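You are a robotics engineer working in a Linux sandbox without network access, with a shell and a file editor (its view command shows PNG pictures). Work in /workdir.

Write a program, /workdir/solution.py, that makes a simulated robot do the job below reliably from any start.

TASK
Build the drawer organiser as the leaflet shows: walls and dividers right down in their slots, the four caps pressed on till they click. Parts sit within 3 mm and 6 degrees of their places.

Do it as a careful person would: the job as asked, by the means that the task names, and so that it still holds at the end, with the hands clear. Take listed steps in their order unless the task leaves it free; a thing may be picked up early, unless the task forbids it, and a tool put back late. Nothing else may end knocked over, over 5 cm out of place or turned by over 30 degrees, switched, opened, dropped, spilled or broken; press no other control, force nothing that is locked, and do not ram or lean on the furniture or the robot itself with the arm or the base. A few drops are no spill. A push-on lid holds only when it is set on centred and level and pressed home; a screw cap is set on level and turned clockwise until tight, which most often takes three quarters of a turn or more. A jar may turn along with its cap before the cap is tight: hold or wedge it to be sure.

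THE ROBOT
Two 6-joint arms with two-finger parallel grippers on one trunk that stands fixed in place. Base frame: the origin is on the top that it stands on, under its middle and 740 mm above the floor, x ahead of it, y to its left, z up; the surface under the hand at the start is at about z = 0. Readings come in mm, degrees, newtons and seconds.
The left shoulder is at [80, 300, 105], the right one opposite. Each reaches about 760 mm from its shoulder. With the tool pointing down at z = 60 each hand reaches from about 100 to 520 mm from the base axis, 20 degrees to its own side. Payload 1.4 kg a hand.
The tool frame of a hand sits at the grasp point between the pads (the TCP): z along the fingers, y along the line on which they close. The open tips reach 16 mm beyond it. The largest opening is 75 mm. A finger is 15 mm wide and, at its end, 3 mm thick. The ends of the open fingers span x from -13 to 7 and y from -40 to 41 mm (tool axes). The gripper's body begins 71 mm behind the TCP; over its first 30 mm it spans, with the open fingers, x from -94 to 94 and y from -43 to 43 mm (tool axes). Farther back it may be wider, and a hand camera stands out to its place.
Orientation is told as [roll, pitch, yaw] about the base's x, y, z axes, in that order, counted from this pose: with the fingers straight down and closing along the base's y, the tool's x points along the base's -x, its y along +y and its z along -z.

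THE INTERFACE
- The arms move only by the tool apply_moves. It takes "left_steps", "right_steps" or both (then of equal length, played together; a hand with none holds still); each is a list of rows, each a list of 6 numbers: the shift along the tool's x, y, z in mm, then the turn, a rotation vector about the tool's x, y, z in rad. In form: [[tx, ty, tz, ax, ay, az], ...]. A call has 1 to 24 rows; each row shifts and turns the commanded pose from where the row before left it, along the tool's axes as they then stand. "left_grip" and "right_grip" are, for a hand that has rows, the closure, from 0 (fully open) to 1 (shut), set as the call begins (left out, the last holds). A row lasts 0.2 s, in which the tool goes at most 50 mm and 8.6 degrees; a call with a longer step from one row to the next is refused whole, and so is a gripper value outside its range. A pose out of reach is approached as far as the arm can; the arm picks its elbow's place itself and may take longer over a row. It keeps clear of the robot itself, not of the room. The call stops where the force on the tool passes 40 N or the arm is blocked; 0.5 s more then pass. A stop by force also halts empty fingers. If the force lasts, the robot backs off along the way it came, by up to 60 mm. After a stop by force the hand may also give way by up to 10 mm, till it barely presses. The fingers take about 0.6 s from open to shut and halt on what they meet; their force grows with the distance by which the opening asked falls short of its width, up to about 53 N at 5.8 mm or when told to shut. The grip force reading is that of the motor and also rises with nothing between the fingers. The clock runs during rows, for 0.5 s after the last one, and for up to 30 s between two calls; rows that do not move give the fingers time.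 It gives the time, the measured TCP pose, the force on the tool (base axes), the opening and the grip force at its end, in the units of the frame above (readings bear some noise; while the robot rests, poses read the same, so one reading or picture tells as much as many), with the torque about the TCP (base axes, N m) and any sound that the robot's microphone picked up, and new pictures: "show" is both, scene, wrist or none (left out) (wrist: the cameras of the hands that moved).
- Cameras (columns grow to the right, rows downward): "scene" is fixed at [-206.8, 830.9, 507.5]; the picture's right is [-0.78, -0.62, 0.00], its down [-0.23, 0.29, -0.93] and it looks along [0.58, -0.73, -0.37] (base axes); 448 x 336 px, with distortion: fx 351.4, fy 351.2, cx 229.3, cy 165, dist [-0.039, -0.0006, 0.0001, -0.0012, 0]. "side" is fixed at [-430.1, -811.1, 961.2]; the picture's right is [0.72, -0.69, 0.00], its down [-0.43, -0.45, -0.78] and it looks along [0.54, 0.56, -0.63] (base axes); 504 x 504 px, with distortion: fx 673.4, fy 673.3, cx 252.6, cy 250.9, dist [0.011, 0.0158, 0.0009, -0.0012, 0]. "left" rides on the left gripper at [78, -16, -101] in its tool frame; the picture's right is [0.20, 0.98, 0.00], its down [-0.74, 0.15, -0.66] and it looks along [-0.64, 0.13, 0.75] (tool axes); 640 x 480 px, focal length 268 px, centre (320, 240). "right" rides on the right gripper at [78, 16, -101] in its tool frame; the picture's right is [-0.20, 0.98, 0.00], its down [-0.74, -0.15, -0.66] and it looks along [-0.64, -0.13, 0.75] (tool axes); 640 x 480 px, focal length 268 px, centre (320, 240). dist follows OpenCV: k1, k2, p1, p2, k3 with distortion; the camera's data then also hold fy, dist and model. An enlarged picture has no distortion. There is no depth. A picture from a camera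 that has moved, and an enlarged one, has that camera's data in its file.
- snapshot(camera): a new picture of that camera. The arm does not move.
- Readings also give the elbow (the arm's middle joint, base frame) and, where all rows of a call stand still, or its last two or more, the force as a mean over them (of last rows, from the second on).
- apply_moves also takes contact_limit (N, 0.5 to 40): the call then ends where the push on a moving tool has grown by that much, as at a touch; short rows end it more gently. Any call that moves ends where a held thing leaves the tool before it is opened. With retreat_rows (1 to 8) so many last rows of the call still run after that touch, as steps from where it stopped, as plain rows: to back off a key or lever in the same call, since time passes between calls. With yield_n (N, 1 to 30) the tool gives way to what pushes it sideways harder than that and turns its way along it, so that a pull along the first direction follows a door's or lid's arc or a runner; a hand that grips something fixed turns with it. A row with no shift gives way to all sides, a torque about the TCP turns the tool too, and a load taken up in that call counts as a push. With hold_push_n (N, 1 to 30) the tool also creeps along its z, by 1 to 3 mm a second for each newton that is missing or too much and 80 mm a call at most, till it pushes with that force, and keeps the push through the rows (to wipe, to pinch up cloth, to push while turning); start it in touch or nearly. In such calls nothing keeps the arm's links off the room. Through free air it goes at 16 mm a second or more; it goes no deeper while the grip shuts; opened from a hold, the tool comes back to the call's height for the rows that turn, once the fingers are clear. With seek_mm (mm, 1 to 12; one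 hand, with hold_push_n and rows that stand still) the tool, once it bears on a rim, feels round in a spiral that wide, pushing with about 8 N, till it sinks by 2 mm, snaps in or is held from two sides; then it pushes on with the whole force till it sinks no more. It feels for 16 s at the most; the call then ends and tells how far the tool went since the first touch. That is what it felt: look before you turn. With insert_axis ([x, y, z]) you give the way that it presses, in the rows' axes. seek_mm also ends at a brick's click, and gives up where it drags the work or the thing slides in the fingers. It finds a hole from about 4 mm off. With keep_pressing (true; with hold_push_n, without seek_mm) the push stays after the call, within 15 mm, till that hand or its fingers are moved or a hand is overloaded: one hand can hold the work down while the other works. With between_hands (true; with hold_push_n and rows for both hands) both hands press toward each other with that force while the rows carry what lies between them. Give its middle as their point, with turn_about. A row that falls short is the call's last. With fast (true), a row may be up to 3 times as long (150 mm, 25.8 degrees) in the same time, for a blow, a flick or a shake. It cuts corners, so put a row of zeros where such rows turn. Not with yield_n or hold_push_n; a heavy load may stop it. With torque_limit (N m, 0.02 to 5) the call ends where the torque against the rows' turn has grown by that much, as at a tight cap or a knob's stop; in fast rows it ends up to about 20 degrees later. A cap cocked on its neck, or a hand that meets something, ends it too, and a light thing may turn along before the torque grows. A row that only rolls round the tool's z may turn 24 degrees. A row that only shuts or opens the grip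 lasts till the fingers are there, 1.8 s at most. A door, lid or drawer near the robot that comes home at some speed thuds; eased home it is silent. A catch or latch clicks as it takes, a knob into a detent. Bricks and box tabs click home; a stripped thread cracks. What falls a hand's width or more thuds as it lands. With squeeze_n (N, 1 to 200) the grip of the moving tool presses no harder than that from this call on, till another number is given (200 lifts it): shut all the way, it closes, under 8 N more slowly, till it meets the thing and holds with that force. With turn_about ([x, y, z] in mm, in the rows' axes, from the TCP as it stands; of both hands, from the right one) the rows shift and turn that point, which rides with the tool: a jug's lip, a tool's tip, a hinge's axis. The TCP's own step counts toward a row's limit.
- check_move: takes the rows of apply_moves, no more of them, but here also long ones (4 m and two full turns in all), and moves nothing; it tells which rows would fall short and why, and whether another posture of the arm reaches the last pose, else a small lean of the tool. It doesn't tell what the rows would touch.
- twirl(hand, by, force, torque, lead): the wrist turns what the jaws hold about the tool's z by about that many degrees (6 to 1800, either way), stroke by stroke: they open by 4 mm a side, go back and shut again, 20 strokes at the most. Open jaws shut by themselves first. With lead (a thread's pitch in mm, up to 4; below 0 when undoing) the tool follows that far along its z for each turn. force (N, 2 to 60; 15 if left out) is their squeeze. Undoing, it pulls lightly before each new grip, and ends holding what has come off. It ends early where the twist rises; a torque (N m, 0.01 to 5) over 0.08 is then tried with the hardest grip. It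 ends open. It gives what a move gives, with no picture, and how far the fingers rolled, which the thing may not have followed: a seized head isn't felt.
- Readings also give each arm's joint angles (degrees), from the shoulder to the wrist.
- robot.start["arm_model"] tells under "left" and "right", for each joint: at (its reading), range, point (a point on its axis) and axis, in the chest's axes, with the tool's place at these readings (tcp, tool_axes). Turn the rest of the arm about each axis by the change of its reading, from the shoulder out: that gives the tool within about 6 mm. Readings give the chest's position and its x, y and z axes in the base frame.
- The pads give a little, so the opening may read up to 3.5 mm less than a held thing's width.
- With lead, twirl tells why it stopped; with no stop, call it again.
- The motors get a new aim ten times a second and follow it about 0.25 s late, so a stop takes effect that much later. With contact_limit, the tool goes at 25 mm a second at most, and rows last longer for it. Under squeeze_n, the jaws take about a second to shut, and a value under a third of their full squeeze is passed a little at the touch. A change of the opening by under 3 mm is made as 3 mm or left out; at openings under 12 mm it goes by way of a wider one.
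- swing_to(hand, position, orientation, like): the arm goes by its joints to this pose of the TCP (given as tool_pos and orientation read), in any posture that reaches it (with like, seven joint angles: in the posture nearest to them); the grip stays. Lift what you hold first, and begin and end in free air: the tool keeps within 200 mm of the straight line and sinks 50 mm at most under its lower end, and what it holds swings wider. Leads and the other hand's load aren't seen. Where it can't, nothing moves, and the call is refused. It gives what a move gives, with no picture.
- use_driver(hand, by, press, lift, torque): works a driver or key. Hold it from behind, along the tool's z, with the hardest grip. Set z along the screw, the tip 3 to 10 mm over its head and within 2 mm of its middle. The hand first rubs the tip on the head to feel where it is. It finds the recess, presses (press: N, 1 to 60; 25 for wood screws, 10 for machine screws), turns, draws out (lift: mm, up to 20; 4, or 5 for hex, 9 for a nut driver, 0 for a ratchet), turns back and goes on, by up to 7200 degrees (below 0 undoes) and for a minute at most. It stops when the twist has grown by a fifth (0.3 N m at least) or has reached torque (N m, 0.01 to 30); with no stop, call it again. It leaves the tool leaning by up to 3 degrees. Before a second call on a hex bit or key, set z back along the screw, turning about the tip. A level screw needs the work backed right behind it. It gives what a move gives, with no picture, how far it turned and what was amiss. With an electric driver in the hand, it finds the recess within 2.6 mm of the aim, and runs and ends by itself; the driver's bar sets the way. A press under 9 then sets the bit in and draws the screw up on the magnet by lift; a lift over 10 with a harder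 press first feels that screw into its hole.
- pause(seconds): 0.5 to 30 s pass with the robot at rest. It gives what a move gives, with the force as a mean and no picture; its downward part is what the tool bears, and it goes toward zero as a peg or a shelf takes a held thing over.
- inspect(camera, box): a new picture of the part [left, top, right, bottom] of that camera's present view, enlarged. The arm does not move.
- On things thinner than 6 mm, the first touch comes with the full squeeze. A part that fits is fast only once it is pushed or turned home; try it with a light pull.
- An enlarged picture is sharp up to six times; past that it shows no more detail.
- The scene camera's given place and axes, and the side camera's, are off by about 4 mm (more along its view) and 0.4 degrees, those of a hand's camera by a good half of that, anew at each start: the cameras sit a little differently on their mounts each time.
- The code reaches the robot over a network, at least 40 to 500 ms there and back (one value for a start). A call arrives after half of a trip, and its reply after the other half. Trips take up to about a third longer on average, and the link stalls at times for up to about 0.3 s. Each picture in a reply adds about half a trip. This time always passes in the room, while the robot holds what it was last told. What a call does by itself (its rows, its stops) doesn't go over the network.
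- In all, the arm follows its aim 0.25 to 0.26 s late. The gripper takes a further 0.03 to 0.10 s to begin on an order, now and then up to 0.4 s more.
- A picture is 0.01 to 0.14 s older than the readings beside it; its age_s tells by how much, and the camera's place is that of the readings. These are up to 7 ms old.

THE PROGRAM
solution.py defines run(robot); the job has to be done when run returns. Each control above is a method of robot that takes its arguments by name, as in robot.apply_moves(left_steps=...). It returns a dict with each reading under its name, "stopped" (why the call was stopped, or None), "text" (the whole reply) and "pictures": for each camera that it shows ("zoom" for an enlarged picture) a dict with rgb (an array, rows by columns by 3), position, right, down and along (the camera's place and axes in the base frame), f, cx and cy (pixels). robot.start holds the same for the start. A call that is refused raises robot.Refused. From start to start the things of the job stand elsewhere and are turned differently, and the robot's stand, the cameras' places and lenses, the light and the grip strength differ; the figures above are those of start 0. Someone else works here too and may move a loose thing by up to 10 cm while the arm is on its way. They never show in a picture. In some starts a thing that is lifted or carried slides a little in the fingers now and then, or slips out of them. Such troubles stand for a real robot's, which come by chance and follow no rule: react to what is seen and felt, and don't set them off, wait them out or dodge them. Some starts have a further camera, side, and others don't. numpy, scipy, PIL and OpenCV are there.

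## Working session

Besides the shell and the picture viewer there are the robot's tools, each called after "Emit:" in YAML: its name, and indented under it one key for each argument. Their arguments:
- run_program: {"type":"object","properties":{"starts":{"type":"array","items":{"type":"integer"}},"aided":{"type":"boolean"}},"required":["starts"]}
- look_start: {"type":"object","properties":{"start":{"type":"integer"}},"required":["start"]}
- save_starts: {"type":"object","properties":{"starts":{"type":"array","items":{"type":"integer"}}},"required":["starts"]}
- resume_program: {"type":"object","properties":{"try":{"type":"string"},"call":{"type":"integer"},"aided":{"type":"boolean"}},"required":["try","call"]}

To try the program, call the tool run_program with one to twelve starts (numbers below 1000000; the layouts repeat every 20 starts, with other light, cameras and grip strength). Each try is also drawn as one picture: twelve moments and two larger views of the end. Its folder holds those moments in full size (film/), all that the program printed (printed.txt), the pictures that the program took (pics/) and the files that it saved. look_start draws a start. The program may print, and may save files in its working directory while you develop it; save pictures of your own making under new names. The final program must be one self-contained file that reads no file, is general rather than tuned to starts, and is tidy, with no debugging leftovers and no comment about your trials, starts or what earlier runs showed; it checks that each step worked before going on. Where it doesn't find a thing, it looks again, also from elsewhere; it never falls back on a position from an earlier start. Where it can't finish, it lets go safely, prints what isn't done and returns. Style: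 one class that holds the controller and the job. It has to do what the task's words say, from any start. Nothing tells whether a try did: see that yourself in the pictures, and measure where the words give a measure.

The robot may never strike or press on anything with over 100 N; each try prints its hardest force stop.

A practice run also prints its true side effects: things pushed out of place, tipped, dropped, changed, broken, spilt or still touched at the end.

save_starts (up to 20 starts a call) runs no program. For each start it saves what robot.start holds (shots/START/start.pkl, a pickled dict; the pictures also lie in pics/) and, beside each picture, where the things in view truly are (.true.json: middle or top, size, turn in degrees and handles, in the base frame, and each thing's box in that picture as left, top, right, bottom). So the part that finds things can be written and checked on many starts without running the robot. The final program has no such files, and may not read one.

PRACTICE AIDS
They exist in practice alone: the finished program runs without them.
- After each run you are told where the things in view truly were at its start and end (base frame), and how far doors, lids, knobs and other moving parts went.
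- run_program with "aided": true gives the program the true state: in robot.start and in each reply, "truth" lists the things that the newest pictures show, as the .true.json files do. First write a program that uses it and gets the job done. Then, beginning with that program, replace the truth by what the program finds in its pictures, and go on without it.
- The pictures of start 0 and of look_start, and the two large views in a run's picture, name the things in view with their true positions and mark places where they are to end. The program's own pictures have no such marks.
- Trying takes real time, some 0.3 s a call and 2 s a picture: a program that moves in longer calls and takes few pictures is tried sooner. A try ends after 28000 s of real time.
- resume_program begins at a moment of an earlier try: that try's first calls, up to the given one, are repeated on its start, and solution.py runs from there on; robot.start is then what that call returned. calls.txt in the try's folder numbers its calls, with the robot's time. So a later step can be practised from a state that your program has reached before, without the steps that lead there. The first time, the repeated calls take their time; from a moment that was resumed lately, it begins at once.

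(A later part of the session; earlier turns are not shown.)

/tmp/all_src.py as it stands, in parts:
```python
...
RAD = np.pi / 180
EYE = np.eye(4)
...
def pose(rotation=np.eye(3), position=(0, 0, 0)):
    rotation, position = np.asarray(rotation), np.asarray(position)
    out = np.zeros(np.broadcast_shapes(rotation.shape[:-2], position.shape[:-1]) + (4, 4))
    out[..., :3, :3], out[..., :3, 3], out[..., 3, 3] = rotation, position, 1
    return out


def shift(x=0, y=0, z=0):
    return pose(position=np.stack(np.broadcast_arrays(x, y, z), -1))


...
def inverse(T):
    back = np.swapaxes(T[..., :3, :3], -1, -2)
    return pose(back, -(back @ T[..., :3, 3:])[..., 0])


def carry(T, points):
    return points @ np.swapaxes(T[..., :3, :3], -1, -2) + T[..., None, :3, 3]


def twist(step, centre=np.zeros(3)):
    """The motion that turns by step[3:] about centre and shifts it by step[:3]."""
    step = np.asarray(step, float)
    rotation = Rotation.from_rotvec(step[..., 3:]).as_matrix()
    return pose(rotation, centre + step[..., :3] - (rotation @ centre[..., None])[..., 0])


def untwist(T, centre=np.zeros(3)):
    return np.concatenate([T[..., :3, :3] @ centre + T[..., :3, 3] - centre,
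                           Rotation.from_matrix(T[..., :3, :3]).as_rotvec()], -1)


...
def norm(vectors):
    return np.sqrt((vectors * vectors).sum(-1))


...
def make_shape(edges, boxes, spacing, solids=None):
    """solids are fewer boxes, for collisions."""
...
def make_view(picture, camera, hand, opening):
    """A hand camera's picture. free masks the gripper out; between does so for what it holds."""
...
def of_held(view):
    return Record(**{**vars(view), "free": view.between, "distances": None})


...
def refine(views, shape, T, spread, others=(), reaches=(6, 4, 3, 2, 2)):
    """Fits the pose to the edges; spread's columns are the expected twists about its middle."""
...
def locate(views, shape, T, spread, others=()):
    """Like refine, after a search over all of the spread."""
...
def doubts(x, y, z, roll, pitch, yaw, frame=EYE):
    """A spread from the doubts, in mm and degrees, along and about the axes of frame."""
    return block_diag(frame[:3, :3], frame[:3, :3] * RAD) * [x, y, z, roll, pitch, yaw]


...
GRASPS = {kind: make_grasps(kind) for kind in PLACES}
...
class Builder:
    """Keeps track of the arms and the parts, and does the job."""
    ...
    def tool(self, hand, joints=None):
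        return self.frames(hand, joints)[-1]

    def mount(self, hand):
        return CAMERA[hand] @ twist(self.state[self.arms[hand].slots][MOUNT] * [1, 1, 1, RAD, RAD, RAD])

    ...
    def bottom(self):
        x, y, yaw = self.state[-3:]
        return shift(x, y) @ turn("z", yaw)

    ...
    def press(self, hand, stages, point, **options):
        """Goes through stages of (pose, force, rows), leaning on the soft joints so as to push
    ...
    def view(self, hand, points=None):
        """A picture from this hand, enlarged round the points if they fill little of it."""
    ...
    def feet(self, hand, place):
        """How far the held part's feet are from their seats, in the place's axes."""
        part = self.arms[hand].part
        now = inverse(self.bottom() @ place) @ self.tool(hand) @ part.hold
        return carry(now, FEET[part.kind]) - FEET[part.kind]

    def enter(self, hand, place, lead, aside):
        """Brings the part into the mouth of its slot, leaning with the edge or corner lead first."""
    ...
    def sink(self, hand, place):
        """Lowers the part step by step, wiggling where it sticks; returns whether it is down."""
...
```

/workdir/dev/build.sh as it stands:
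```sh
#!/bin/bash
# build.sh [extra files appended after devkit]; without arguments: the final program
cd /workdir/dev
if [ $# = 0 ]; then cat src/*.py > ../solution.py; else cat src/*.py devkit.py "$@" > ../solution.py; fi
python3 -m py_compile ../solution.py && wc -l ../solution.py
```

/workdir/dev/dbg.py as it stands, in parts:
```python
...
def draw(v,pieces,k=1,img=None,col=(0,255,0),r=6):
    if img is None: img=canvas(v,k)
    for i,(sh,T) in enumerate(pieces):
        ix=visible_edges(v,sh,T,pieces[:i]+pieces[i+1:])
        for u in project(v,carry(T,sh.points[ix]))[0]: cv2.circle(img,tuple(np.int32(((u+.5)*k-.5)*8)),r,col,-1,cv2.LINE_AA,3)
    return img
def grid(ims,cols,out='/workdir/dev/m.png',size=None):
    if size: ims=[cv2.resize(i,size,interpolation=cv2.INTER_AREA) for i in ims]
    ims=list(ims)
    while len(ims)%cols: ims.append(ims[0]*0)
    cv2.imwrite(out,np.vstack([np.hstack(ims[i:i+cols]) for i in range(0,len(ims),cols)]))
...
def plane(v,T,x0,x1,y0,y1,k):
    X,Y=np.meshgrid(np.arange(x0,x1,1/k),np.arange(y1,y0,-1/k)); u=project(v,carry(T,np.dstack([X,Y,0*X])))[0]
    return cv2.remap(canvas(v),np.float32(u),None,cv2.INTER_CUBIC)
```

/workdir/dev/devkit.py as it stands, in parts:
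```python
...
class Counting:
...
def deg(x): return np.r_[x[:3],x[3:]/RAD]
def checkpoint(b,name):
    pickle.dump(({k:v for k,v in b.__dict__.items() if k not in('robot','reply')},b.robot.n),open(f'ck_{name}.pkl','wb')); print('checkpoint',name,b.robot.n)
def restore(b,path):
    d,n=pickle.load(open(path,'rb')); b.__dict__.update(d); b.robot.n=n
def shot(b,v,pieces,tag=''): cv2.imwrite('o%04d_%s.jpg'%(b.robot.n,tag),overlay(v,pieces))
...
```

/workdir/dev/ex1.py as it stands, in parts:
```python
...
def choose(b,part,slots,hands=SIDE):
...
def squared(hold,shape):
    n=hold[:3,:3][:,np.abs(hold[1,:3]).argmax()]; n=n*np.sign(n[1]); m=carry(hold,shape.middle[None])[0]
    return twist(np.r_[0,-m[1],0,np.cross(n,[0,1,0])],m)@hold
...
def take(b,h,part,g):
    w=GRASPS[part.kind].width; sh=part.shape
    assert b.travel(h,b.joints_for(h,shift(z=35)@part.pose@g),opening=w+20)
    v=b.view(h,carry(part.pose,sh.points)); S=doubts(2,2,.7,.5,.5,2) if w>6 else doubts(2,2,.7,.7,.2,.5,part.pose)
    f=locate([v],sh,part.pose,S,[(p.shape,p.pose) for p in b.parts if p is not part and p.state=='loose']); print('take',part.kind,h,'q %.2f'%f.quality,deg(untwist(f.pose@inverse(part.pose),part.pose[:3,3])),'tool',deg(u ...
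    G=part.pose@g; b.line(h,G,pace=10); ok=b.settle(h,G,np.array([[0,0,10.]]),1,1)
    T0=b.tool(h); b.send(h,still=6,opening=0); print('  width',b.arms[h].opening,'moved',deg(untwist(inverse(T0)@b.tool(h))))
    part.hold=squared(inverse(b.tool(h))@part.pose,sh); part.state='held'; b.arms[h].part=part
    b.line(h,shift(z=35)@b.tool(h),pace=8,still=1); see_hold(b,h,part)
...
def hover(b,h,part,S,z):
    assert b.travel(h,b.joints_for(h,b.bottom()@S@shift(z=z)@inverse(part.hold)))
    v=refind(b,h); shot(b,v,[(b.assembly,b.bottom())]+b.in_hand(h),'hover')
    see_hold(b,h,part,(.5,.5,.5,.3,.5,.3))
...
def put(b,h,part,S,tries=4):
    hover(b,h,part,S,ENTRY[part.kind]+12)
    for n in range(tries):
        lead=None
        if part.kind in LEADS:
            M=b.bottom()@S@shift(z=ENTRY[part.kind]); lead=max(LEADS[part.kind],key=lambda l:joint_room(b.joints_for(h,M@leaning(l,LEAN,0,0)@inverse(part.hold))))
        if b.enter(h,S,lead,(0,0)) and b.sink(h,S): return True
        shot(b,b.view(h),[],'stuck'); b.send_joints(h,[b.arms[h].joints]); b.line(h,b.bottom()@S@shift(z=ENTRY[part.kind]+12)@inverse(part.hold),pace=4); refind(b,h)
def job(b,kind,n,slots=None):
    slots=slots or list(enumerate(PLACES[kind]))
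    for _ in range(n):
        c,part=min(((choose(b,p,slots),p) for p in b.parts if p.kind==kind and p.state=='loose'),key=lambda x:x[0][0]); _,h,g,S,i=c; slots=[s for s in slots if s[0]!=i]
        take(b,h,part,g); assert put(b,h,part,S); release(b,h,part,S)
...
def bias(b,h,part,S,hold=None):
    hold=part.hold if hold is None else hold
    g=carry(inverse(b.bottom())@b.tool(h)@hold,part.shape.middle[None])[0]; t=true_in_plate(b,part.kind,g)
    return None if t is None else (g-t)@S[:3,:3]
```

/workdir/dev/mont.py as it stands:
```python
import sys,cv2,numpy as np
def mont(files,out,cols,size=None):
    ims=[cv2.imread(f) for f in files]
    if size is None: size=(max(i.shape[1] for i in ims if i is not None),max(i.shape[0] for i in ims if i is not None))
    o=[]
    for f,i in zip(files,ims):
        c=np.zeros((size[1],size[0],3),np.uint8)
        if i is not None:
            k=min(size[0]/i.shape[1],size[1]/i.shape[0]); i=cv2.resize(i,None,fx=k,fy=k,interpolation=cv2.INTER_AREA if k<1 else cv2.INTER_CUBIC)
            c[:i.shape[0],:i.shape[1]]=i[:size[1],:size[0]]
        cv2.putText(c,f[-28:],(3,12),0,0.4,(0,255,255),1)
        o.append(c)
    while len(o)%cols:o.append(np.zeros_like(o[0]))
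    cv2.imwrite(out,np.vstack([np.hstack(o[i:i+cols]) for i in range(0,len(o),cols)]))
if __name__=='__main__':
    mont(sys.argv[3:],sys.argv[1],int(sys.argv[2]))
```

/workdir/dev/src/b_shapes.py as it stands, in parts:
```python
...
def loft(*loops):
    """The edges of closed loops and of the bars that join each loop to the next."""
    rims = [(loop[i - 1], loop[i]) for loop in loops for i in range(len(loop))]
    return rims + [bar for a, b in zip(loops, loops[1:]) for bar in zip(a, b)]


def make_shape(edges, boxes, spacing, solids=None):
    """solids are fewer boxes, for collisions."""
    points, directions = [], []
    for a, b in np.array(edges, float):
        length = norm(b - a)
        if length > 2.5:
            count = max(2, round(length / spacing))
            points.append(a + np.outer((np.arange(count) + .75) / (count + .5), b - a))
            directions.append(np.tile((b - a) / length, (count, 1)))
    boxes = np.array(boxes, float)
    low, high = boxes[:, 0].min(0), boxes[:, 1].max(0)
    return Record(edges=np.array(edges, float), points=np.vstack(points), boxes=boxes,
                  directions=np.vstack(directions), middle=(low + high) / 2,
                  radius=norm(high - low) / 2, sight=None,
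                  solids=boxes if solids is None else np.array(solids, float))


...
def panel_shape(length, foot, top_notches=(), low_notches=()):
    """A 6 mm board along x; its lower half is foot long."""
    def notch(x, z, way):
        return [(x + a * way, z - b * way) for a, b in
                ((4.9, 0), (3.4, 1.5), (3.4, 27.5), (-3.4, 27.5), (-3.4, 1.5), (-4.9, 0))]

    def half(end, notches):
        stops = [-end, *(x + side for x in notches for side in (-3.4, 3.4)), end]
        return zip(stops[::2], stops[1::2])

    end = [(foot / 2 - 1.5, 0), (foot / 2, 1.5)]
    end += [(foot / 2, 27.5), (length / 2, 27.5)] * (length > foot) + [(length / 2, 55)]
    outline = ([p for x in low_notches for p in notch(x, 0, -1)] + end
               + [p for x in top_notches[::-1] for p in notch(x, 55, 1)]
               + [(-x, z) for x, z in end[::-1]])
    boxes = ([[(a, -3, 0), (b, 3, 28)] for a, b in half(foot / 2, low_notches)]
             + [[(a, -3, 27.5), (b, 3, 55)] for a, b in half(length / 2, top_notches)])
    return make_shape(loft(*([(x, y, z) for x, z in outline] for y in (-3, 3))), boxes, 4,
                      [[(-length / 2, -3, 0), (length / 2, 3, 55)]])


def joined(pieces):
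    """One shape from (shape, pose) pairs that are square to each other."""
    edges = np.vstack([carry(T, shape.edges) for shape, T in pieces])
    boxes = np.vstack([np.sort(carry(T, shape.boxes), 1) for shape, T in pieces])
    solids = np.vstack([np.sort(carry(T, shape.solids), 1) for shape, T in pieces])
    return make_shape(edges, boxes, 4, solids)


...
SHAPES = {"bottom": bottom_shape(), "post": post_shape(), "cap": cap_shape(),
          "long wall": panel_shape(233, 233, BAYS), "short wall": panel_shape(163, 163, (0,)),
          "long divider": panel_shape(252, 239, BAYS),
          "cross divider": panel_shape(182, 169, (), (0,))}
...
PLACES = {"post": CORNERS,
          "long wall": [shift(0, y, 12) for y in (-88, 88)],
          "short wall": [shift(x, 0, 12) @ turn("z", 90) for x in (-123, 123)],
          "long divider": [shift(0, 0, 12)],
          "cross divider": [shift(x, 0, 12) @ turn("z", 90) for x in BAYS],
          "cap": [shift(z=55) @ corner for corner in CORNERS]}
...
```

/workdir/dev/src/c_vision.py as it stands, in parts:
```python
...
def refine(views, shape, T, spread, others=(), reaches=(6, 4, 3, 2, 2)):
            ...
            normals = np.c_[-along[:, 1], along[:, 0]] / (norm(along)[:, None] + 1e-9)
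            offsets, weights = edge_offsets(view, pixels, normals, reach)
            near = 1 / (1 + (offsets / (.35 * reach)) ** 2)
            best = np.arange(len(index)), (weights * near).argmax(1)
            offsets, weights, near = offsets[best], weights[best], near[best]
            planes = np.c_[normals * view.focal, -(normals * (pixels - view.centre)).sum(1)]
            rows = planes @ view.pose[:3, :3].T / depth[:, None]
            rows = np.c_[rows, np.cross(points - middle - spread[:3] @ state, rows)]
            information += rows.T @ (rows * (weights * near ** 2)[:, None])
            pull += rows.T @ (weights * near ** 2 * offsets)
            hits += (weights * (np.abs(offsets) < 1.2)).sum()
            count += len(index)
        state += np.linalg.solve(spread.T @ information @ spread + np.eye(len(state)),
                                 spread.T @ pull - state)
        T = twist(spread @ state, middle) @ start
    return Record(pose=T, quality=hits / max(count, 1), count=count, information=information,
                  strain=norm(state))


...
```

View /workdir/dev/m.png

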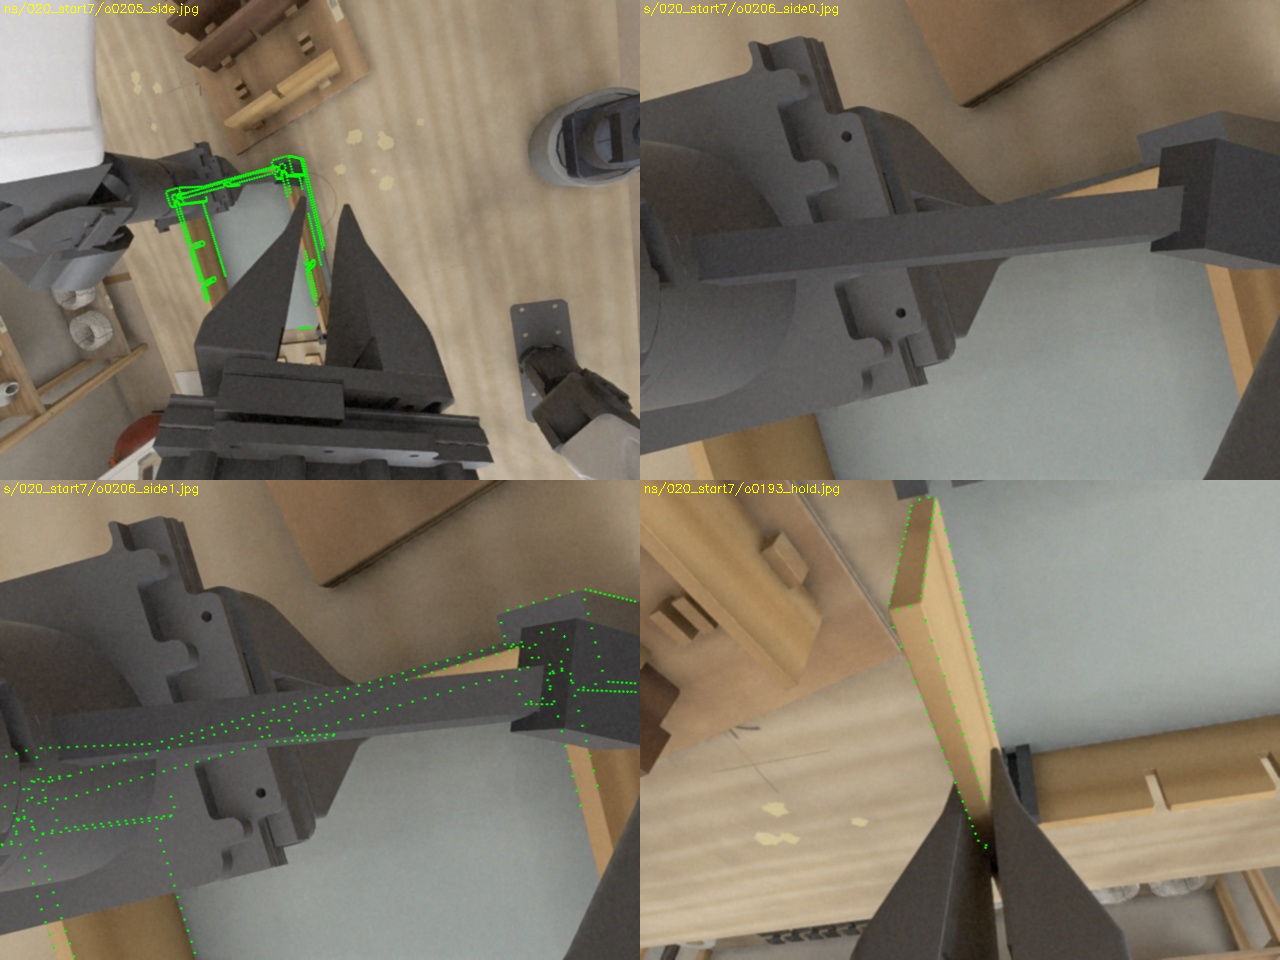

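```bash
cd /workdir/dev; cat > t.py <<'EOF'
from dbg import *
import json
d,n=pickle.load(open('/workdir/runs/019_start7/ck_short.pkl','rb')); b=Builder.__new__(Builder); b.__dict__.update(d); h='right'; part=b.arms[h].part
ims=[]
for f in ('225','228'):
    j=json.load(open(f'/workdir/runs/020_start7/pics/{f}_zoom.json')); rgb=cv2.imread(f'/workdir/runs/020_start7/pics/{f}_zoom.png')[...,::-1]
    v=of_held(make_view(dict(rgb=rgb,f=j['f'],cx=j['cx'],cy=j['cy']),b.mount(h),h,5.2))
    pre=inverse(twist(np.array([0.27,-1.38,3.95,-1.01*RAD,1.07*RAD,.39*RAD])))@part.hold
    for nm,S in (('A',doubts(0,1,0,1,0,1)),('free',doubts(1.5,.7,1.5,.5,2,.5))):
        fit=locate([v],part.shape,pre,S); e=untwist(fit.pose@inverse(pre)); e[3:]/=RAD; print(f,nm,'%.2f'%fit.quality,e)
        if f=='228': ims.append(draw(v,[(part.shape,fit.pose)],3)[:1000,600:1250])
grid(ims,2)
EOF
export OMP_NUM_THREADS=1 OPENBLAS_NUM_THREADS=1; python3 t.py; python3 -c "
import json
for t in json.load(open('/workdir/shots/7/pics/000_scene.true.json'))['things']: print(t['name'],t.get('size'))" | sort | uniq
```

```text
225 A 0.74 [-0.   -0.46  0.   -0.56 -0.   -0.31]
225 free 0.89 [ 0.32 -1.2   2.96 -0.87  0.78  0.32]
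228 A 0.84 [-0.   -0.43  0.   -0.58  0.   -0.35]
228 free 0.89 [ 0.25 -1.09  2.56 -0.92  0.57  0.17]
corner post [24.0, 24.0, 64.0]
cross divider [182.0, 6.0, 55.0]
long divider [252.0, 6.0, 55.0]
long organiser wall [233.0, 6.0, 55.0]
organiser bottom [270.0, 200.0, 12.0]
post cap [24.0, 24.0, 17.0]
short organiser wall [163.0, 6.0, 55.0]
```

View /workdir/dev/m.png

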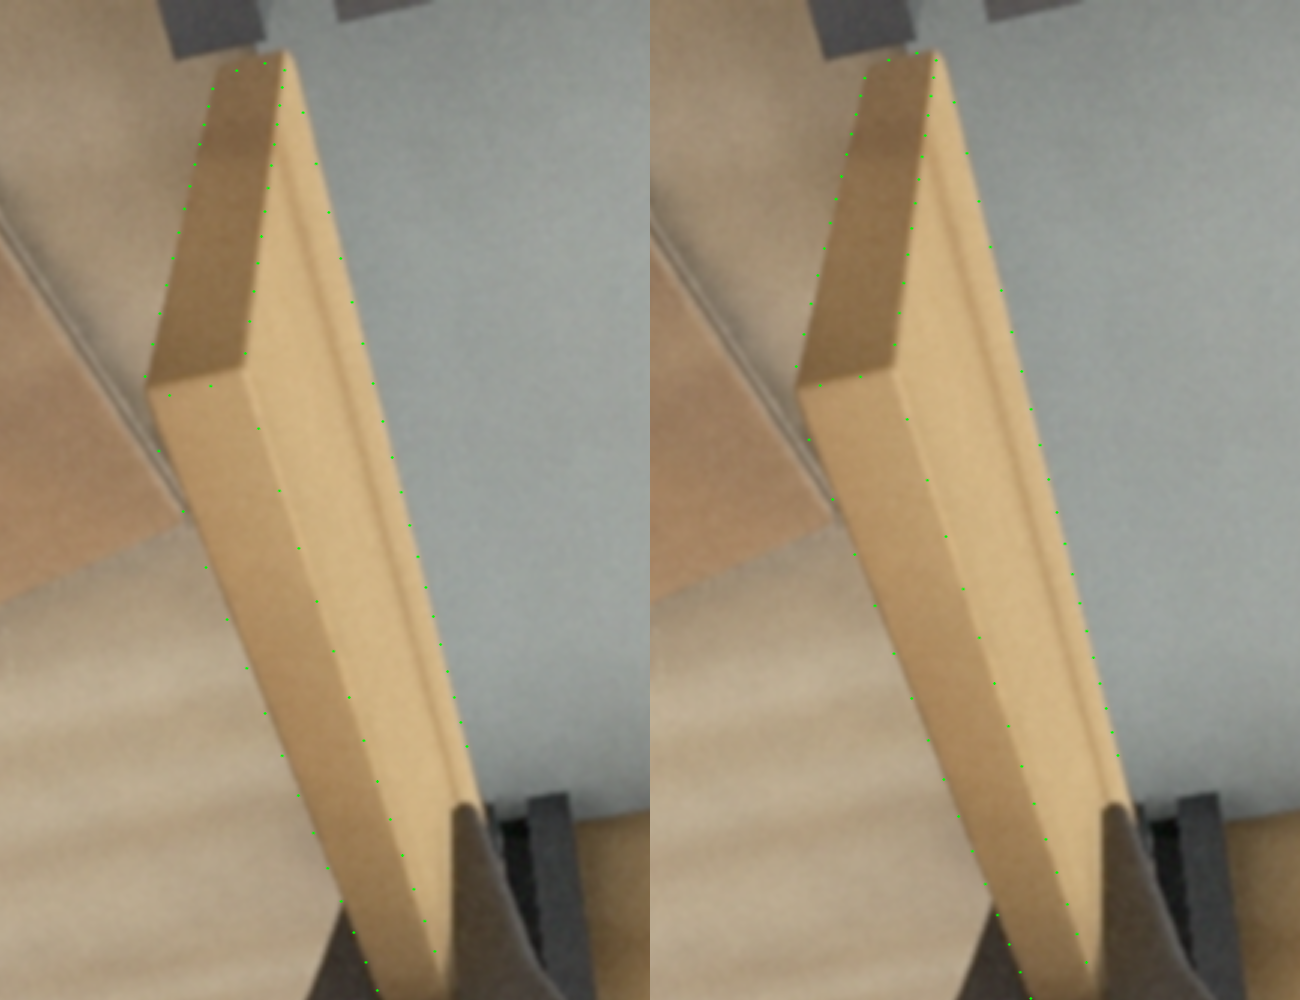

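```bash
cd /workdir/dev; grep -h width ../runs/015_start7/printed.txt | head; cat > t.py <<'EOF'
from dbg import *
import json
d,n=pickle.load(open('/workdir/runs/019_start7/ck_short.pkl','rb')); b=Builder.__new__(Builder); b.__dict__.update(d); h='right'; part=b.arms[h].part
for th in (6,5.9,5.8,5.7,5.6,5.5):
  sh=make_shape(part.shape.edges*[1,th/6,1],part.shape.boxes*[1,th/6,1],2)
  for f in ('225','228'):
    j=json.load(open(f'/workdir/runs/020_start7/pics/{f}_zoom.json')); rgb=cv2.imread(f'/workdir/runs/020_start7/pics/{f}_zoom.png')[...,::-1]
    v=of_held(make_view(dict(rgb=rgb,f=j['f'],cx=j['cx'],cy=j['cy']),b.mount(h),h,5.2))
    pre=inverse(twist(np.array([0.27,-1.38,3.95,-1.01*RAD,1.07*RAD,.39*RAD])))@part.hold
    S=doubts(5,2,5,2,3,2); T=part.hold
    for _ in range(3): fit=refine([v],sh,T,S); T=fit.pose
    e=untwist(fit.pose@inverse(pre)); e[3:]/=RAD; print(th,f,'%.2f'%fit.quality,e)
print(b.state[60:66],np.sqrt(np.diag(b.doubt))[60:66])
EOF
export OMP_NUM_THREADS=1 OPENBLAS_NUM_THREADS=1; python3 t.py
```

```text
  width 23.2 moved [ 0.08 -0.49  0.79  0.1  -0.    0.24]
  width 23.2 moved [ 0.05 -0.95 -0.13  0.21  0.01 -0.14]
  width 23.2 moved [ 0.3  -0.21 -0.97  0.22  0.21  0.22]
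  width 23.2 moved [-1.   -0.28 -1.05  0.07 -0.22 -0.39]
  width 5.2 moved [ 0.21  0.25  0.09  0.02 -0.    0.16]
6 225 0.88 [ 0.13 -1.72  5.43 -1.19  1.36  0.52]
6 228 0.89 [ 0.05 -1.48  4.55 -1.12  1.39  0.34]
5.9 225 0.88 [ 0.39 -1.42  3.89 -1.06  1.19  0.49]
5.9 228 0.87 [ 0.29 -1.13  2.87 -0.97  1.15  0.26]
5.8 225 0.88 [ 0.63 -1.06  2.17 -0.91  0.93  0.42]
5.8 228 0.86 [ 0.53 -0.85  1.51 -0.86  1.02  0.23]
5.7 225 0.87 [ 0.85 -0.76  0.72 -0.79  0.75  0.36]
5.7 228 0.86 [ 0.78 -0.55  0.05 -0.74  0.83  0.19]
5.6 225 0.88 [ 1.06 -0.48 -0.66 -0.69  0.57  0.32]
5.6 228 0.87 [ 1.02 -0.26 -1.39 -0.62  0.65  0.15]
5.5 225 0.88 [ 1.28 -0.14 -2.23 -0.55  0.33  0.24]
5.5 228 0.86 [ 1.27  0.03 -2.85 -0.5   0.41  0.12]
[ 0.77 -0.07 -3.33  0.19  0.25  0.12] [0.68 0.8  1.14 0.08 0.16 0.19]
```

```bash
cd /workdir/dev
python3 - <<'EOF'
import re
p='src/b_shapes.py'; s=open(p).read()
s=s.replace('''    points, directions = [], []
    for a, b in np.array(edges, float):''','''    points, directions, owners = [], [], []
    for index, (a, b) in enumerate(np.array(edges, float)):''')
s=s.replace('''            directions.append(np.tile((b - a) / length, (count, 1)))
''','''            directions.append(np.tile((b - a) / length, (count, 1)))
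            owners += [index] * count
''')
s=s.replace('''                  directions=np.vstack(directions), middle=(low + high) / 2,
                  radius=norm(high - low) / 2, sight=None,''','''                  directions=np.vstack(directions), owners=np.array(owners),
                  middle=(low + high) / 2, radius=norm(high - low) / 2, sight=None,''')
s=s.replace('''    """A 6 mm board along x; its lower half is foot long."""''','''    """A 6 mm board along x with eased edges; its lower half is foot long."""''')
s=s.replace('''([[(a, -3, 0), (b, 3, 28)] for a, b in half(foot / 2, low_notches)]
             + [[(a, -3, 27.5), (b, 3, 55)] for a, b in half(length / 2, top_notches)])
    return make_shape(loft(*([(x, y, z) for x, z in outline] for y in (-3, 3))), boxes, 4,''','''([[(a, -face, 0), (b, face, 28)] for a, b in half(foot / 2, low_notches)]
             + [[(a, -face, 27.5), (b, face, 55)] for a, b in half(length / 2, top_notches)])
    return make_shape(loft(*([(x, y, z) for x, z in outline] for y in (-face, face))), boxes, 4,''')
s=s.replace('''    end = [(foot / 2 - 1.5, 0), (foot / 2, 1.5)]''','''    face, end = 2.88, [(foot / 2 - 1.5, 0), (foot / 2, 1.5)]''')
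open(p,'w').write(s)
p='src/c_vision.py'; s=open(p).read()
s=s.replace('''            information += rows.T @ (rows * (weights * near ** 2)[:, None])
            pull += rows.T @ (weights * near ** 2 * offsets)
''','''            # The points of one edge share an error of about 0.1 mm.
            trust, owners = weights * near ** 2, shape.owners[index]
            trust /= 1 + np.bincount(owners, trust)[owners] * (.1 * view.focal / depth) ** 2
            information += rows.T @ (rows * trust[:, None])
            pull += rows.T @ (trust * offsets)
''')
open(p,'w').write(s)
EOF
cat >> ex1.py <<'EOF'
def see_hold(b,h,part,first=None):
    first=first is None
    T=b.tool(h); sh=part.shape; v=of_held(b.view(h,carry(T@part.hold,sh.points))); thin=GRASPS[part.kind].width<10
    A=refine([v],sh,T@part.hold,doubts(.6,.6,.5,.6,.4,.6,T) if first else doubts(.1,.1,.1,.1,.1,.1,T),reaches=(10,8,6,4,3,2,2) if first else (3,2))
    Bf=locate([v],sh,A.pose,doubts(4,.1,4,.1,4,.1,T))
    mv=norm(carry(Bf.pose,sh.points)-carry(A.pose,sh.points)).max()
    f=Bf if Bf.quality>A.quality+.06 and mv>1 else A
    new=inverse(T)@f.pose; print('  hold qA %.2f qB %.2f mv %.1f n %d'%(A.quality,Bf.quality,mv,f.count),'SLIP'*(f is Bf),deg(untwist(new@inverse(part.hold))),'off square',deg(untwist(new@inverse(squared(new,part.shape))))[[1,3,5]]); shot(b,v,[(part.shape,f.pose)],'hold')
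    if f.quality>.5: part.hold=new
EOF
sed -i 's/S=doubts(2,2,.7,.5,.5,2) if w>6 else doubts(2,2,.7,.7,.2,.5,part.pose)/S=doubts(2,2,.5,.5,.5,2) if w>6 else doubts(2,2,.4,.7,.2,.5,part.pose)/; s/^    hover(b,h,part,S,ENTRY\[part.kind\]+12)$/    hover(b,h,part,S,ENTRY[part.kind]+12); print("  bias",bias(b,h,part,S))/' ex1.py
cat > ex2run.py <<'EOF'
def run(robot):
    b=Builder(Counting(robot)); restore(b,'/workdir/runs/019_start7/ck_long.pkl')
    for p in b.parts: p.shape=SHAPES[p.kind]
    b.placed=[(SHAPES['bottom'],EYE)]+[(p.shape,p.place) for p in b.parts if p.state=='placed']; b.assembly=joined(b.placed)
    flip=pose([p.place for p in b.parts if p.kind=='long wall'][0][:3,:3])
    job(b,'short wall',2); checkpoint(b,'walls')
    job(b,'long divider',1,[(0,flip@PLACES['long divider'][0])]); checkpoint(b,'ld')
    job(b,'cross divider',3,[(i,flip@P) for i,P in enumerate(PLACES['cross divider'])]); checkpoint(b,'cd')
EOF
./build.sh ex1.py ex2run.py
```

```text
1159 ../solution.py
```

Emit:
resume_program:
  try: "019_start7"
  call: 183
  aided: true

```text
start 7: the program crashed; ended at 569 s after 144 calls; force stops 0; side effects: insert cross0 is still touched; picture: runs/021_start7/film.png
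truly, at the start (base frame, mm): organiser bottom middle [440.0, 56.0, 6.0], turned 89.0 degrees; corner post middle [405.0, 448.0, 41.0], turned -90.0 degrees; corner post middle [405.0, 386.0, 41.0], turned -90.0 degrees; corner post middle [405.0, 324.0, 41.0], turned -90.0 degrees; corner post middle [405.0, 262.0, 41.0], turned -90.0 degrees; long organiser wall middle [248.0, 355.0, 37.0], turned -90.0 degrees; short organiser wall middle [333.0, -158.0, 37.0], turned 12.0 degrees; long organiser wall middle [294.0, 355.0, 37.0], turned -90.0 degrees; short organiser wall middle [343.0, -205.0, 37.0], turned 12.0 degrees; long divider middle [340.0, 355.0, 37.0], turned -90.0 degrees; cross divider middle [352.0, -252.0, 37.0], turned 12.0 degrees; cross divider middle [362.0, -299.0, 37.0], turned 12.0 degrees; cross divider middle [372.0, -346.0, 37.0], turned 12.0 degrees; post cap middle [451.0, 465.0, 18.0], turned 60.0 degrees; post cap middle [500.0, 370.0, 18.0], turned -62.0 degrees; post cap middle [470.0, 324.0, 19.0], turned -90.0 degrees
truly, at the end (base frame, mm): organiser bottom middle [440.0, 56.0, 6.0], turned 89.0 degrees; corner post middle [526.0, -68.0, 35.0], turned 89.0 degrees; corner post middle [530.0, 178.0, 35.0], turned 179.0 degrees; corner post middle [355.0, 181.0, 35.0], turned -91.0 degrees; corner post middle [350.0, -65.0, 35.0], turned -1.0 degrees; long organiser wall middle [528.0, 55.0, 40.0], turned -91.0 degrees; short organiser wall middle [443.0, 179.0, 40.0], turned -1.0 degrees; long organiser wall middle [353.0, 58.0, 40.0], turned -91.0 degrees; short organiser wall middle [439.0, -67.0, 40.0], turned -1.0 degrees; long divider middle [441.0, 55.0, 40.0], turned -91.0 degrees; cross divider middle [436.0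, 10.0, 109.0], turned -1.0 degrees; cross divider middle [362.0, -299.0, 37.0], turned 12.0 degrees; cross divider middle [372.0, -346.0, 37.0], turned 12.0 degrees; post cap middle [451.0, 466.0, 18.0], turned 60.0 degrees; post cap middle [500.0, 370.0, 18.0], turned -62.0 degrees; post cap middle [470.0, 324.0, 19.0], turned -90.0 degrees
8  -19.93   11.25]
  width 5.2 moved [ 0.37  0.44  0.38 -0.1   0.09 -0.  ]
  hold qA 0.85 qB 0.85 mv 0.3 n 77  [-0.02 -0.52 -0.26 -0.1   0.18  0.21] off square [-0.52 -0.1   0.21]
  plate True q 0.86 (1, 0.4) [-0.37 -0.41 -0.09]
  hold qA 0.68 qB 0.87 mv 0.5 n 78  [-0.01 -0.13 -0.03 -0.05  0.02 -0.08] off square [-0.65 -0.15  0.13]
  bias [ 1.37  0.28 -1.5 ]
    over [ 0.6 -2.  58.4  0.6 -2.7 58.3]
    sink 276 [-1.7  0.2 45.4 -1.7 -0.2 44.7] 0
    sink 277 [-2.3 -0.1 29.2 -2.3 -0.1 28.1] 0
    sink 278 [-2.6  0.2 25.2 -2.6  0.5 25.9] 0
    sink 279 [-1.4 -0.1 24.6 -1.4  0.9 25.9] 0
    sink 280 [-2.3  1.  25.3 -2.3  0.2 25.2] 1
    sink 281 [-2.3  0.1 25.2 -2.3  0.8 24.2] 2
  plate True q 0.88 (1, 0.4) [-0.15  0.32  0.16]
    over [-0.2 -0.  57.8 -0.2  0.6 58.3]
    sink 290 [-0.5 -0.3 47.8 -0.5 -0.9 47.7] 0
    sink 291 [-1.4 -0.2 33.8 -1.4 -0.7 33. ] 0
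    sink 292 [-1.  -0.3 25.6 -1.  -0.8 26.2] 0
    sink 293 [-0.4 -0.  24.6 -0.4  0.1 26.2] 0
    sink 294 [-0.8  0.1 25.1 -0.8 -0.9 25.4] 1
    sink 295 [-1.  -0.2 24.6 -1.  -0.7 24.8] 2
  plate True q 0.87 (1, 0.4) [0.19 0.41 0.01]
    over [-0.5 -0.1 58.6 -0.5 -0.3 57.9]
    sink 303 [-0.8 -1.3 46.5 -0.8 -1.8 45.4] 0
    sink 304 [-1.8 -0.7 30.6 -1.8 -0.9 29.5] 0
    sink 305 [-1.4 -0.6 25.3 -1.4 -0.7 25.9] 0
    sink 306 [-1.1  0.2 24.3 -1.1  0.8 26.2] 0
    sink 307 [-1.6  0.1 25.4 -1.6 -1.  24.8] 1
    sink 308 [-1.  -1.  25.2 -1.  -1.1 24.4] 2
  plate True q 0.88 (1, 0.4) [ 0.59 -0.37 -0.21]
    over [-0.3  0.3 58.4 -0.3  0.2 58.2]
    sink 317 [-0.6 -1.1 45.6 -0.6 -1.6 44.6] 0
    sink 318 [-1.1 -1.  29.2 -1.1 -1.4 28.1] 0
    sink 319 [-1.3 -0.5 25.1 -1.3 -0.6 26.1] 0
    sink 320 [-1.8 -0.  24.5 -1.8  1.1 26.9] 0
    sink 321 [-2.1  0.4 25.6 -2.2 -0.4 25. ] 1
    sink 322 [-2.3 -0.2 24.5 -2.3 -0.7 24.2] 2
  plate True q 0.86 (1, 0.4) [-0.36  0.34  0.1 ]
Traceback (most recent call last):
  File "solution.py", line 1159, in run
    job(b,'cross divider',3,[(i,flip@P) for i,P in enumerate(PLACES['cross divider'])]); checkpoint(b,'cd')
    ~~~^^^^^^^^^^^^^^^^^^^^^^^^^^^^^^^^^^^^^^^^^^^^^^^^^^^^^^^^^^^^^^^^^^^^^^^^^^^^^^^^
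  File "solution.py", line 1128, in job
    take(b,h,part,g); assert put(b,h,part,S); release(b,h,part,S)
                             ~~~^^^^^^^^^^^^
AssertionError
```

```bash
cd /workdir; head -62 runs/021_start7/printed.txt | cut -c1-150; cd runs/021_start7; python3 ../../dev/mont.py ../../dev/m.png 2 $(ls o*after.jpg | tail -1) $(ls o*hover.jpg | tail -1) $(ls o*stuck.jpg | tail -1) $(ls o*take.jpg | tail -1)
```

```text
take short wall right q 0.84 [-0.07 -0.04  0.02  0.08 -0.04 -0.31] tool [ 314.43 -212.11   48.33    0.99   -9.97   11.33]
  width 5.2 moved [ 0.1   0.45  0.4  -0.15 -0.   -0.12]
  hold qA 0.94 qB 0.94 mv 0.1 n 80  [ 0.17 -0.31 -0.04 -0.32  0.09  0.02] off square [-0.31 -0.32  0.02]
  plate True q 0.72 (1, 0.4) [-0.51  0.37 -0.  ]
  hold qA 0.90 qB 0.91 mv 0.1 n 81  [-0.05  0.03 -0.01 -0.03  0.02  0.03] off square [-0.28 -0.35  0.05]
  bias [-0.36  1.56 -0.7 ]
    over [-0.2  3.7 59.6 -0.2  3.7 59.1]
    sink 200 [-0.2  0.3 46.4 -0.2  0.7 45.9] 0
    sink 201 [-0.6 -0.1 33.9 -0.6  0.4 32.4] 0
    sink 202 [-0.8  0.5 17.9 -0.8  0.8 16.7] 0
    sink 203 [-0.9  0.2  1.9 -0.9  0.5  1. ] 0
    sink 204 [-1.5  0.8  0.  -1.5  1.  -0.9] 0
  after q 0.89 [ 0.99  1.63 -1.58  0.36 -1.4   0.27]
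take short wall right q 0.73 [-0.38  0.06  0.63 -0.24 -0.21 -0.16] tool [ 297.48 -166.51   53.      5.95  -59.8    10.3 ]
  width 5.0 moved [-0.06 -1.03 -0.02  0.37  0.11  0.06]
  hold qA 0.88 qB 0.91 mv 0.7 n 83  [ 0.01 -0.27 -0.45 -0.25  0.02 -0.06] off square [-0.27 -0.25 -0.06]
  plate True q 0.67 (1, 0.4) [-1.34  1.24 -0.09]
  hold qA 0.74 qB 0.97 mv 0.4 n 82  [ 0.04  0.    0.02 -0.04 -0.02  0.01] off square [-0.27 -0.29 -0.06]
  bias [ 0.01  0.3  -0.32]
    over [ 0.5  2.5 58.7  0.5  2.7 58.3]
    sink 226 [ 0.5 -0.3 43.8  0.5 -0.3 43.8] 0
    sink 227 [-0.5 -0.8 26.7 -0.5 -0.6 26.4] 0
    sink 228 [-0.3 -0.5  8.9 -0.3 -0.2  8.6] 0
    sink 229 [ 1.1 -0.1 -2.8  1.1 -0.1 -1.6] 0
    sink 230 [-0.3 -0.1 -1.8 -0.3 -0.1 -2.1] 0
  after q 0.75 [-0.92 -0.78 -2.46  0.02 -0.48  0.19]
checkpoint walls 234
take long divider left q 0.90 [-1.5  -0.21  0.03  0.13 -0.11  0.21] tool [334.25 353.13  48.33  -7.8    7.88  89.12]
  width 5.2 moved [ 0.09 -0.39  0.11  0.08  0.01  0.12]
  hold qA 0.91 qB 0.91 mv 0.6 n 88  [ 0.02 -0.05 -0.16 -0.13  0.05  0.12] off square [-0.05 -0.13  0.12]
  plate True q 0.81 (1, 0.4) [ 1.23 -1.19 -0.17]
  hold qA 0.82 qB 0.89 mv 0.5 n 87  [-0.03  0.04 -0.02 -0.01  0.01  0.03] off square [-0.01 -0.14  0.16]
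  bias [-0.07 -0.    0.85]
    over [-0.2  0.5 58.6 -0.2  0.3 57.5]
    sink 251 [-0.5  0.  45.2 -0.5 -0.7 43.7] 0
    sink 252 [-0.9 -0.5 29.6 -0.9 -0.7 28.1] 0
    sink 253 [-0.5 -0.5 13.7 -0.5 -0.2 12.7] 0
    sink 254 [0.9 0.5 0.3 0.9 0.2 0.7] 0
    sink 255 [-0.4  0.5  0.9 -0.4  0.2  0.4] 0
  after q 0.89 [ 0.58 -0.27  0.61  0.29 -0.39 -0.2 ]
checkpoint ld 259
take cross divider right q 0.79 [ 1.94  0.    0.47  0.16 -0.29 -0.13] tool [ 306.38 -262.53   47.84    1.98  -19.93   11.25]
  width 5.2 moved [ 0.37  0.44  0.38 -0.1   0.09 -0.  ]
  hold qA 0.85 qB 0.85 mv 0.3 n 77  [-0.02 -0.52 -0.26 -0.1   0.18  0.21] off square [-0.52 -0.1   0.21]
  plate True q 0.86 (1, 0.4) [-0.37 -0.41 -0.09]
  hold qA 0.68 qB 0.87 mv 0.5 n 78  [-0.01 -0.13 -0.03 -0.05  0.02 -0.08] off square [-0.65 -0.15  0.13]
  bias [ 1.37  0.28 -1.5 ]
    over [ 0.6 -2.  58.4  0.6 -2.7 58.3]
    sink 276 [-1.7  0.2 45.4 -1.7 -0.2 44.7] 0
    sink 277 [-2.3 -0.1 29.2 -2.3 -0.1 28.1] 0
    sink 278 [-2.6  0.2 25.2 -2.6  0.5 25.9] 0
    sink 279 [-1.4 -0.1 24.6 -1.4  0.9 25.9] 0
    sink 280 [-2.3  1.  25.3 -2.3  0.2 25.2] 1
    sink 281 [-2.3  0.1 25.2 -2.3  0.8 24.2] 2
  plate True q 0.88 (1, 0.4) [-0.15  0.32  0.16]
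    over [-0.2 -0.  57.8 -0.2  0.6 58.3]
    sink 290 [-0.5 -0.3 47.8 -0.5 -0.9 47.7] 0
    sink 291 [-1.4 -0.2 33.8 -1.4 -0.7 33. ] 0
    sink 292 [-1.  -0.3 25.6 -1.  -0.8 26.2] 0
    sink 293 [-0.4 -0.  24.6 -0.4  0.1 26.2] 0
    sink 294 [-0.8  0.1 25.1 -0.8 -0.9 25.4] 1
    sink 295 [-1.  -0.2 24.6 -1.  -0.7 24.8] 2
```

View /workdir/dev/m.png

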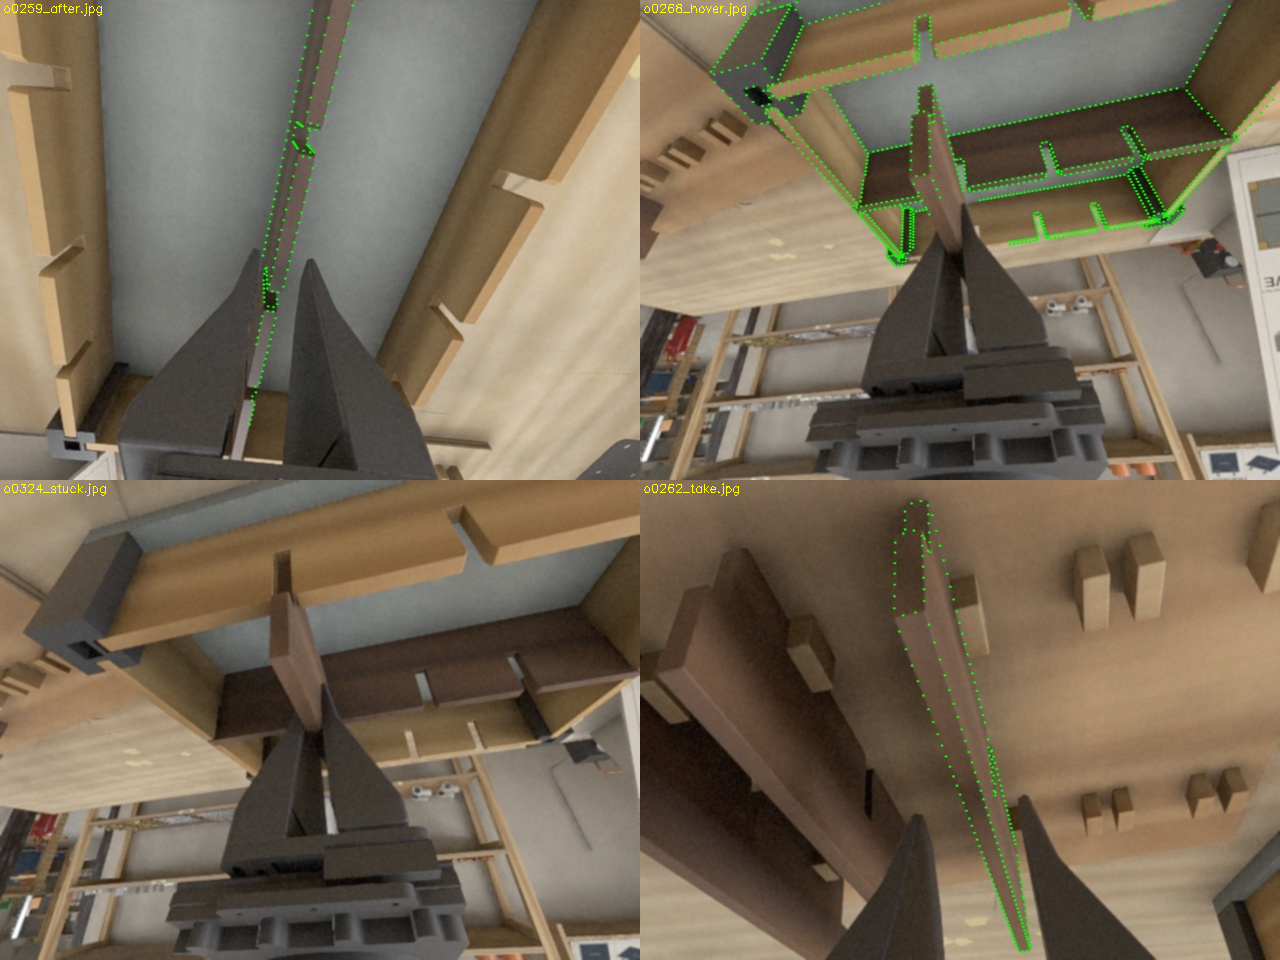

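```bash
cd /workdir; sed -n '/^27[2-9]/p;/^28[0-3]/p' runs/021_start7/log.txt | cut -c1-170; cat > dev/ex2run.py <<'EOF'
def run(robot):
    b=Builder(Counting(robot)); restore(b,'/workdir/runs/021_start7/ck_ld.pkl')
    flip=pose([p.place for p in b.parts if p.kind=='long wall'][0][:3,:3]); slots=[(i,flip@P) for i,P in enumerate(PLACES['cross divider'])]
    c,part=min(((choose(b,p,slots),p) for p in b.parts if p.kind=='cross divider' and p.state=='loose'),key=lambda x:x[0][0]); _,h,g,S,i=c
    take(b,h,part,g); hover(b,h,part,S,67); b.S=S; checkpoint(b,'cross')
    r=b.enter(h,S,None,(0,0)) and b.sink(h,S)
    T=b.tool(h)@part.hold
    for x in (-88,0,88):
        v=b.view(h,carry(T,np.array([[x,0,27.5]]))); shot(b,v,[],'z'); print('bias',bias(b,h,part,S))
    print([(t['name'][:8],t['centre'],t['yaw']) for t in b.robot.truth if t['name'][:3] in('cro','lon')])
    if r: return
    for cam in ('side','scene'):
        if cam in b.robot.start['pictures'] or 1:
            try: b.robot.snapshot(camera=cam)
            except Exception as e: print(e)
    pt=carry(part.hold,np.zeros((1,3)))[0]
    for F in (6,10,15):
        b.press(h,[(b.bottom()@S@shift(z=25)@inverse(part.hold),F,4)],pt); print(F,b.feet(h,S).ravel(),b.reply[h+'_force'])
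        if b.feet(h,S)[:,2].max()<20: break
EOF
dev/build.sh ex1.py ex2run.py
```

```text
272 apply_moves right rows 1 pos [401.1, 19.7, 118.7] F [-1.9, -1.0, -0.9] M [0.02, 0.02, 0.01] w 5.2 J [44.3, 35.5, 0.0, 59.1, 67.8, 104.2, 47.3] right joints allow a tu
273 apply_moves right rows 1 pos [402.6, 18.6, 118.8] F [-0.9, -0.2, -0.6] M [-0.01, 0.01, 0.02] w 5.2 J [44.1, 35.5, 0.0, 59.2, 67.7, 104.1, 47.3] right joints allow a t
274 apply_moves right rows 1 pos [403.4, 19.0, 117.3] F [0.4, 0.8, 0.3] M [-0.04, 0.03, -0.01] w 5.2 J [43.9, 35.5, 0.0, 59.6, 67.1, 103.7, 47.1] right joints allow a tur
275 apply_moves right rows 1 pos [401.5, 19.2, 117.1] F [-1.9, -1.5, -1.7] M [0.05, 0.04, 0.0] w 5.2 J [44.2, 35.5, 0.0, 59.5, 67.4, 104.1, 47.2] right joints allow a tur
276 apply_moves right rows 6 pos [399.2, 21.9, 103.9] F [1.3, 1.5, 0.6] M [-0.03, 0.04, 0.02] w 5.2 J [44.6, 35.5, 0.0, 62.6, 64.7, 104.1, 47.5] right joints allow a turn
277 apply_moves right rows 4 pos [399.5, 21.2, 87.6] F [1.5, 0.5, 0.6] M [0.01, 0.02, -0.03] w 5.2 J [44.5, 35.3, 0.0, 66.6, 61.1, 104.1, 47.5] right joints allow a turn 
278 apply_moves right rows 4 pos [399.7, 20.3, 84.4] F [2.8, 2.0, 6.5] M [-0.12, 0.37, 0.01] w 5.2 J [44.4, 34.2, 0.0, 69.2, 58.8, 104.1, 47.4] right joints allow a turn 
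279 apply_moves right rows 4 pos [400.7, 20.0, 84.1] F [1.0, 1.8, 7.9] M [-0.13, 0.36, 0.01] w 5.2 J [44.3, 33.9, 0.0, 69.8, 58.1, 103.9, 47.2] right joints allow a turn 
280 apply_moves right rows 10 pos [399.9, 20.9, 84.1] F [-1.7, -2.1, 2.0] M [0.02, -0.1, 0.01] w 5.2 J [44.3, 34.4, 0.0, 68.9, 58.9, 103.8, 47.8] right joints allow a tur
281 apply_moves right rows 10 pos [400.3, 20.4, 83.6] F [-2.1, -1.3, 3.7] M [-0.02, -0.22, -0.07] w 5.2 J [44.3, 34.8, 0.0, 68.3, 59.4, 103.7, 47.2] right joints allow a 
282 apply_moves right rows 10 pos [400.0, 20.3, 83.2] F [-1.3, -0.3, 6.5] M [-0.07, -0.22, -0.06] w 5.2 J [44.3, 34.4, 0.0, 69.1, 58.7, 103.7, 47.5] right joints allow a 
283 snapshot  taken
1170 ../solution.py
```

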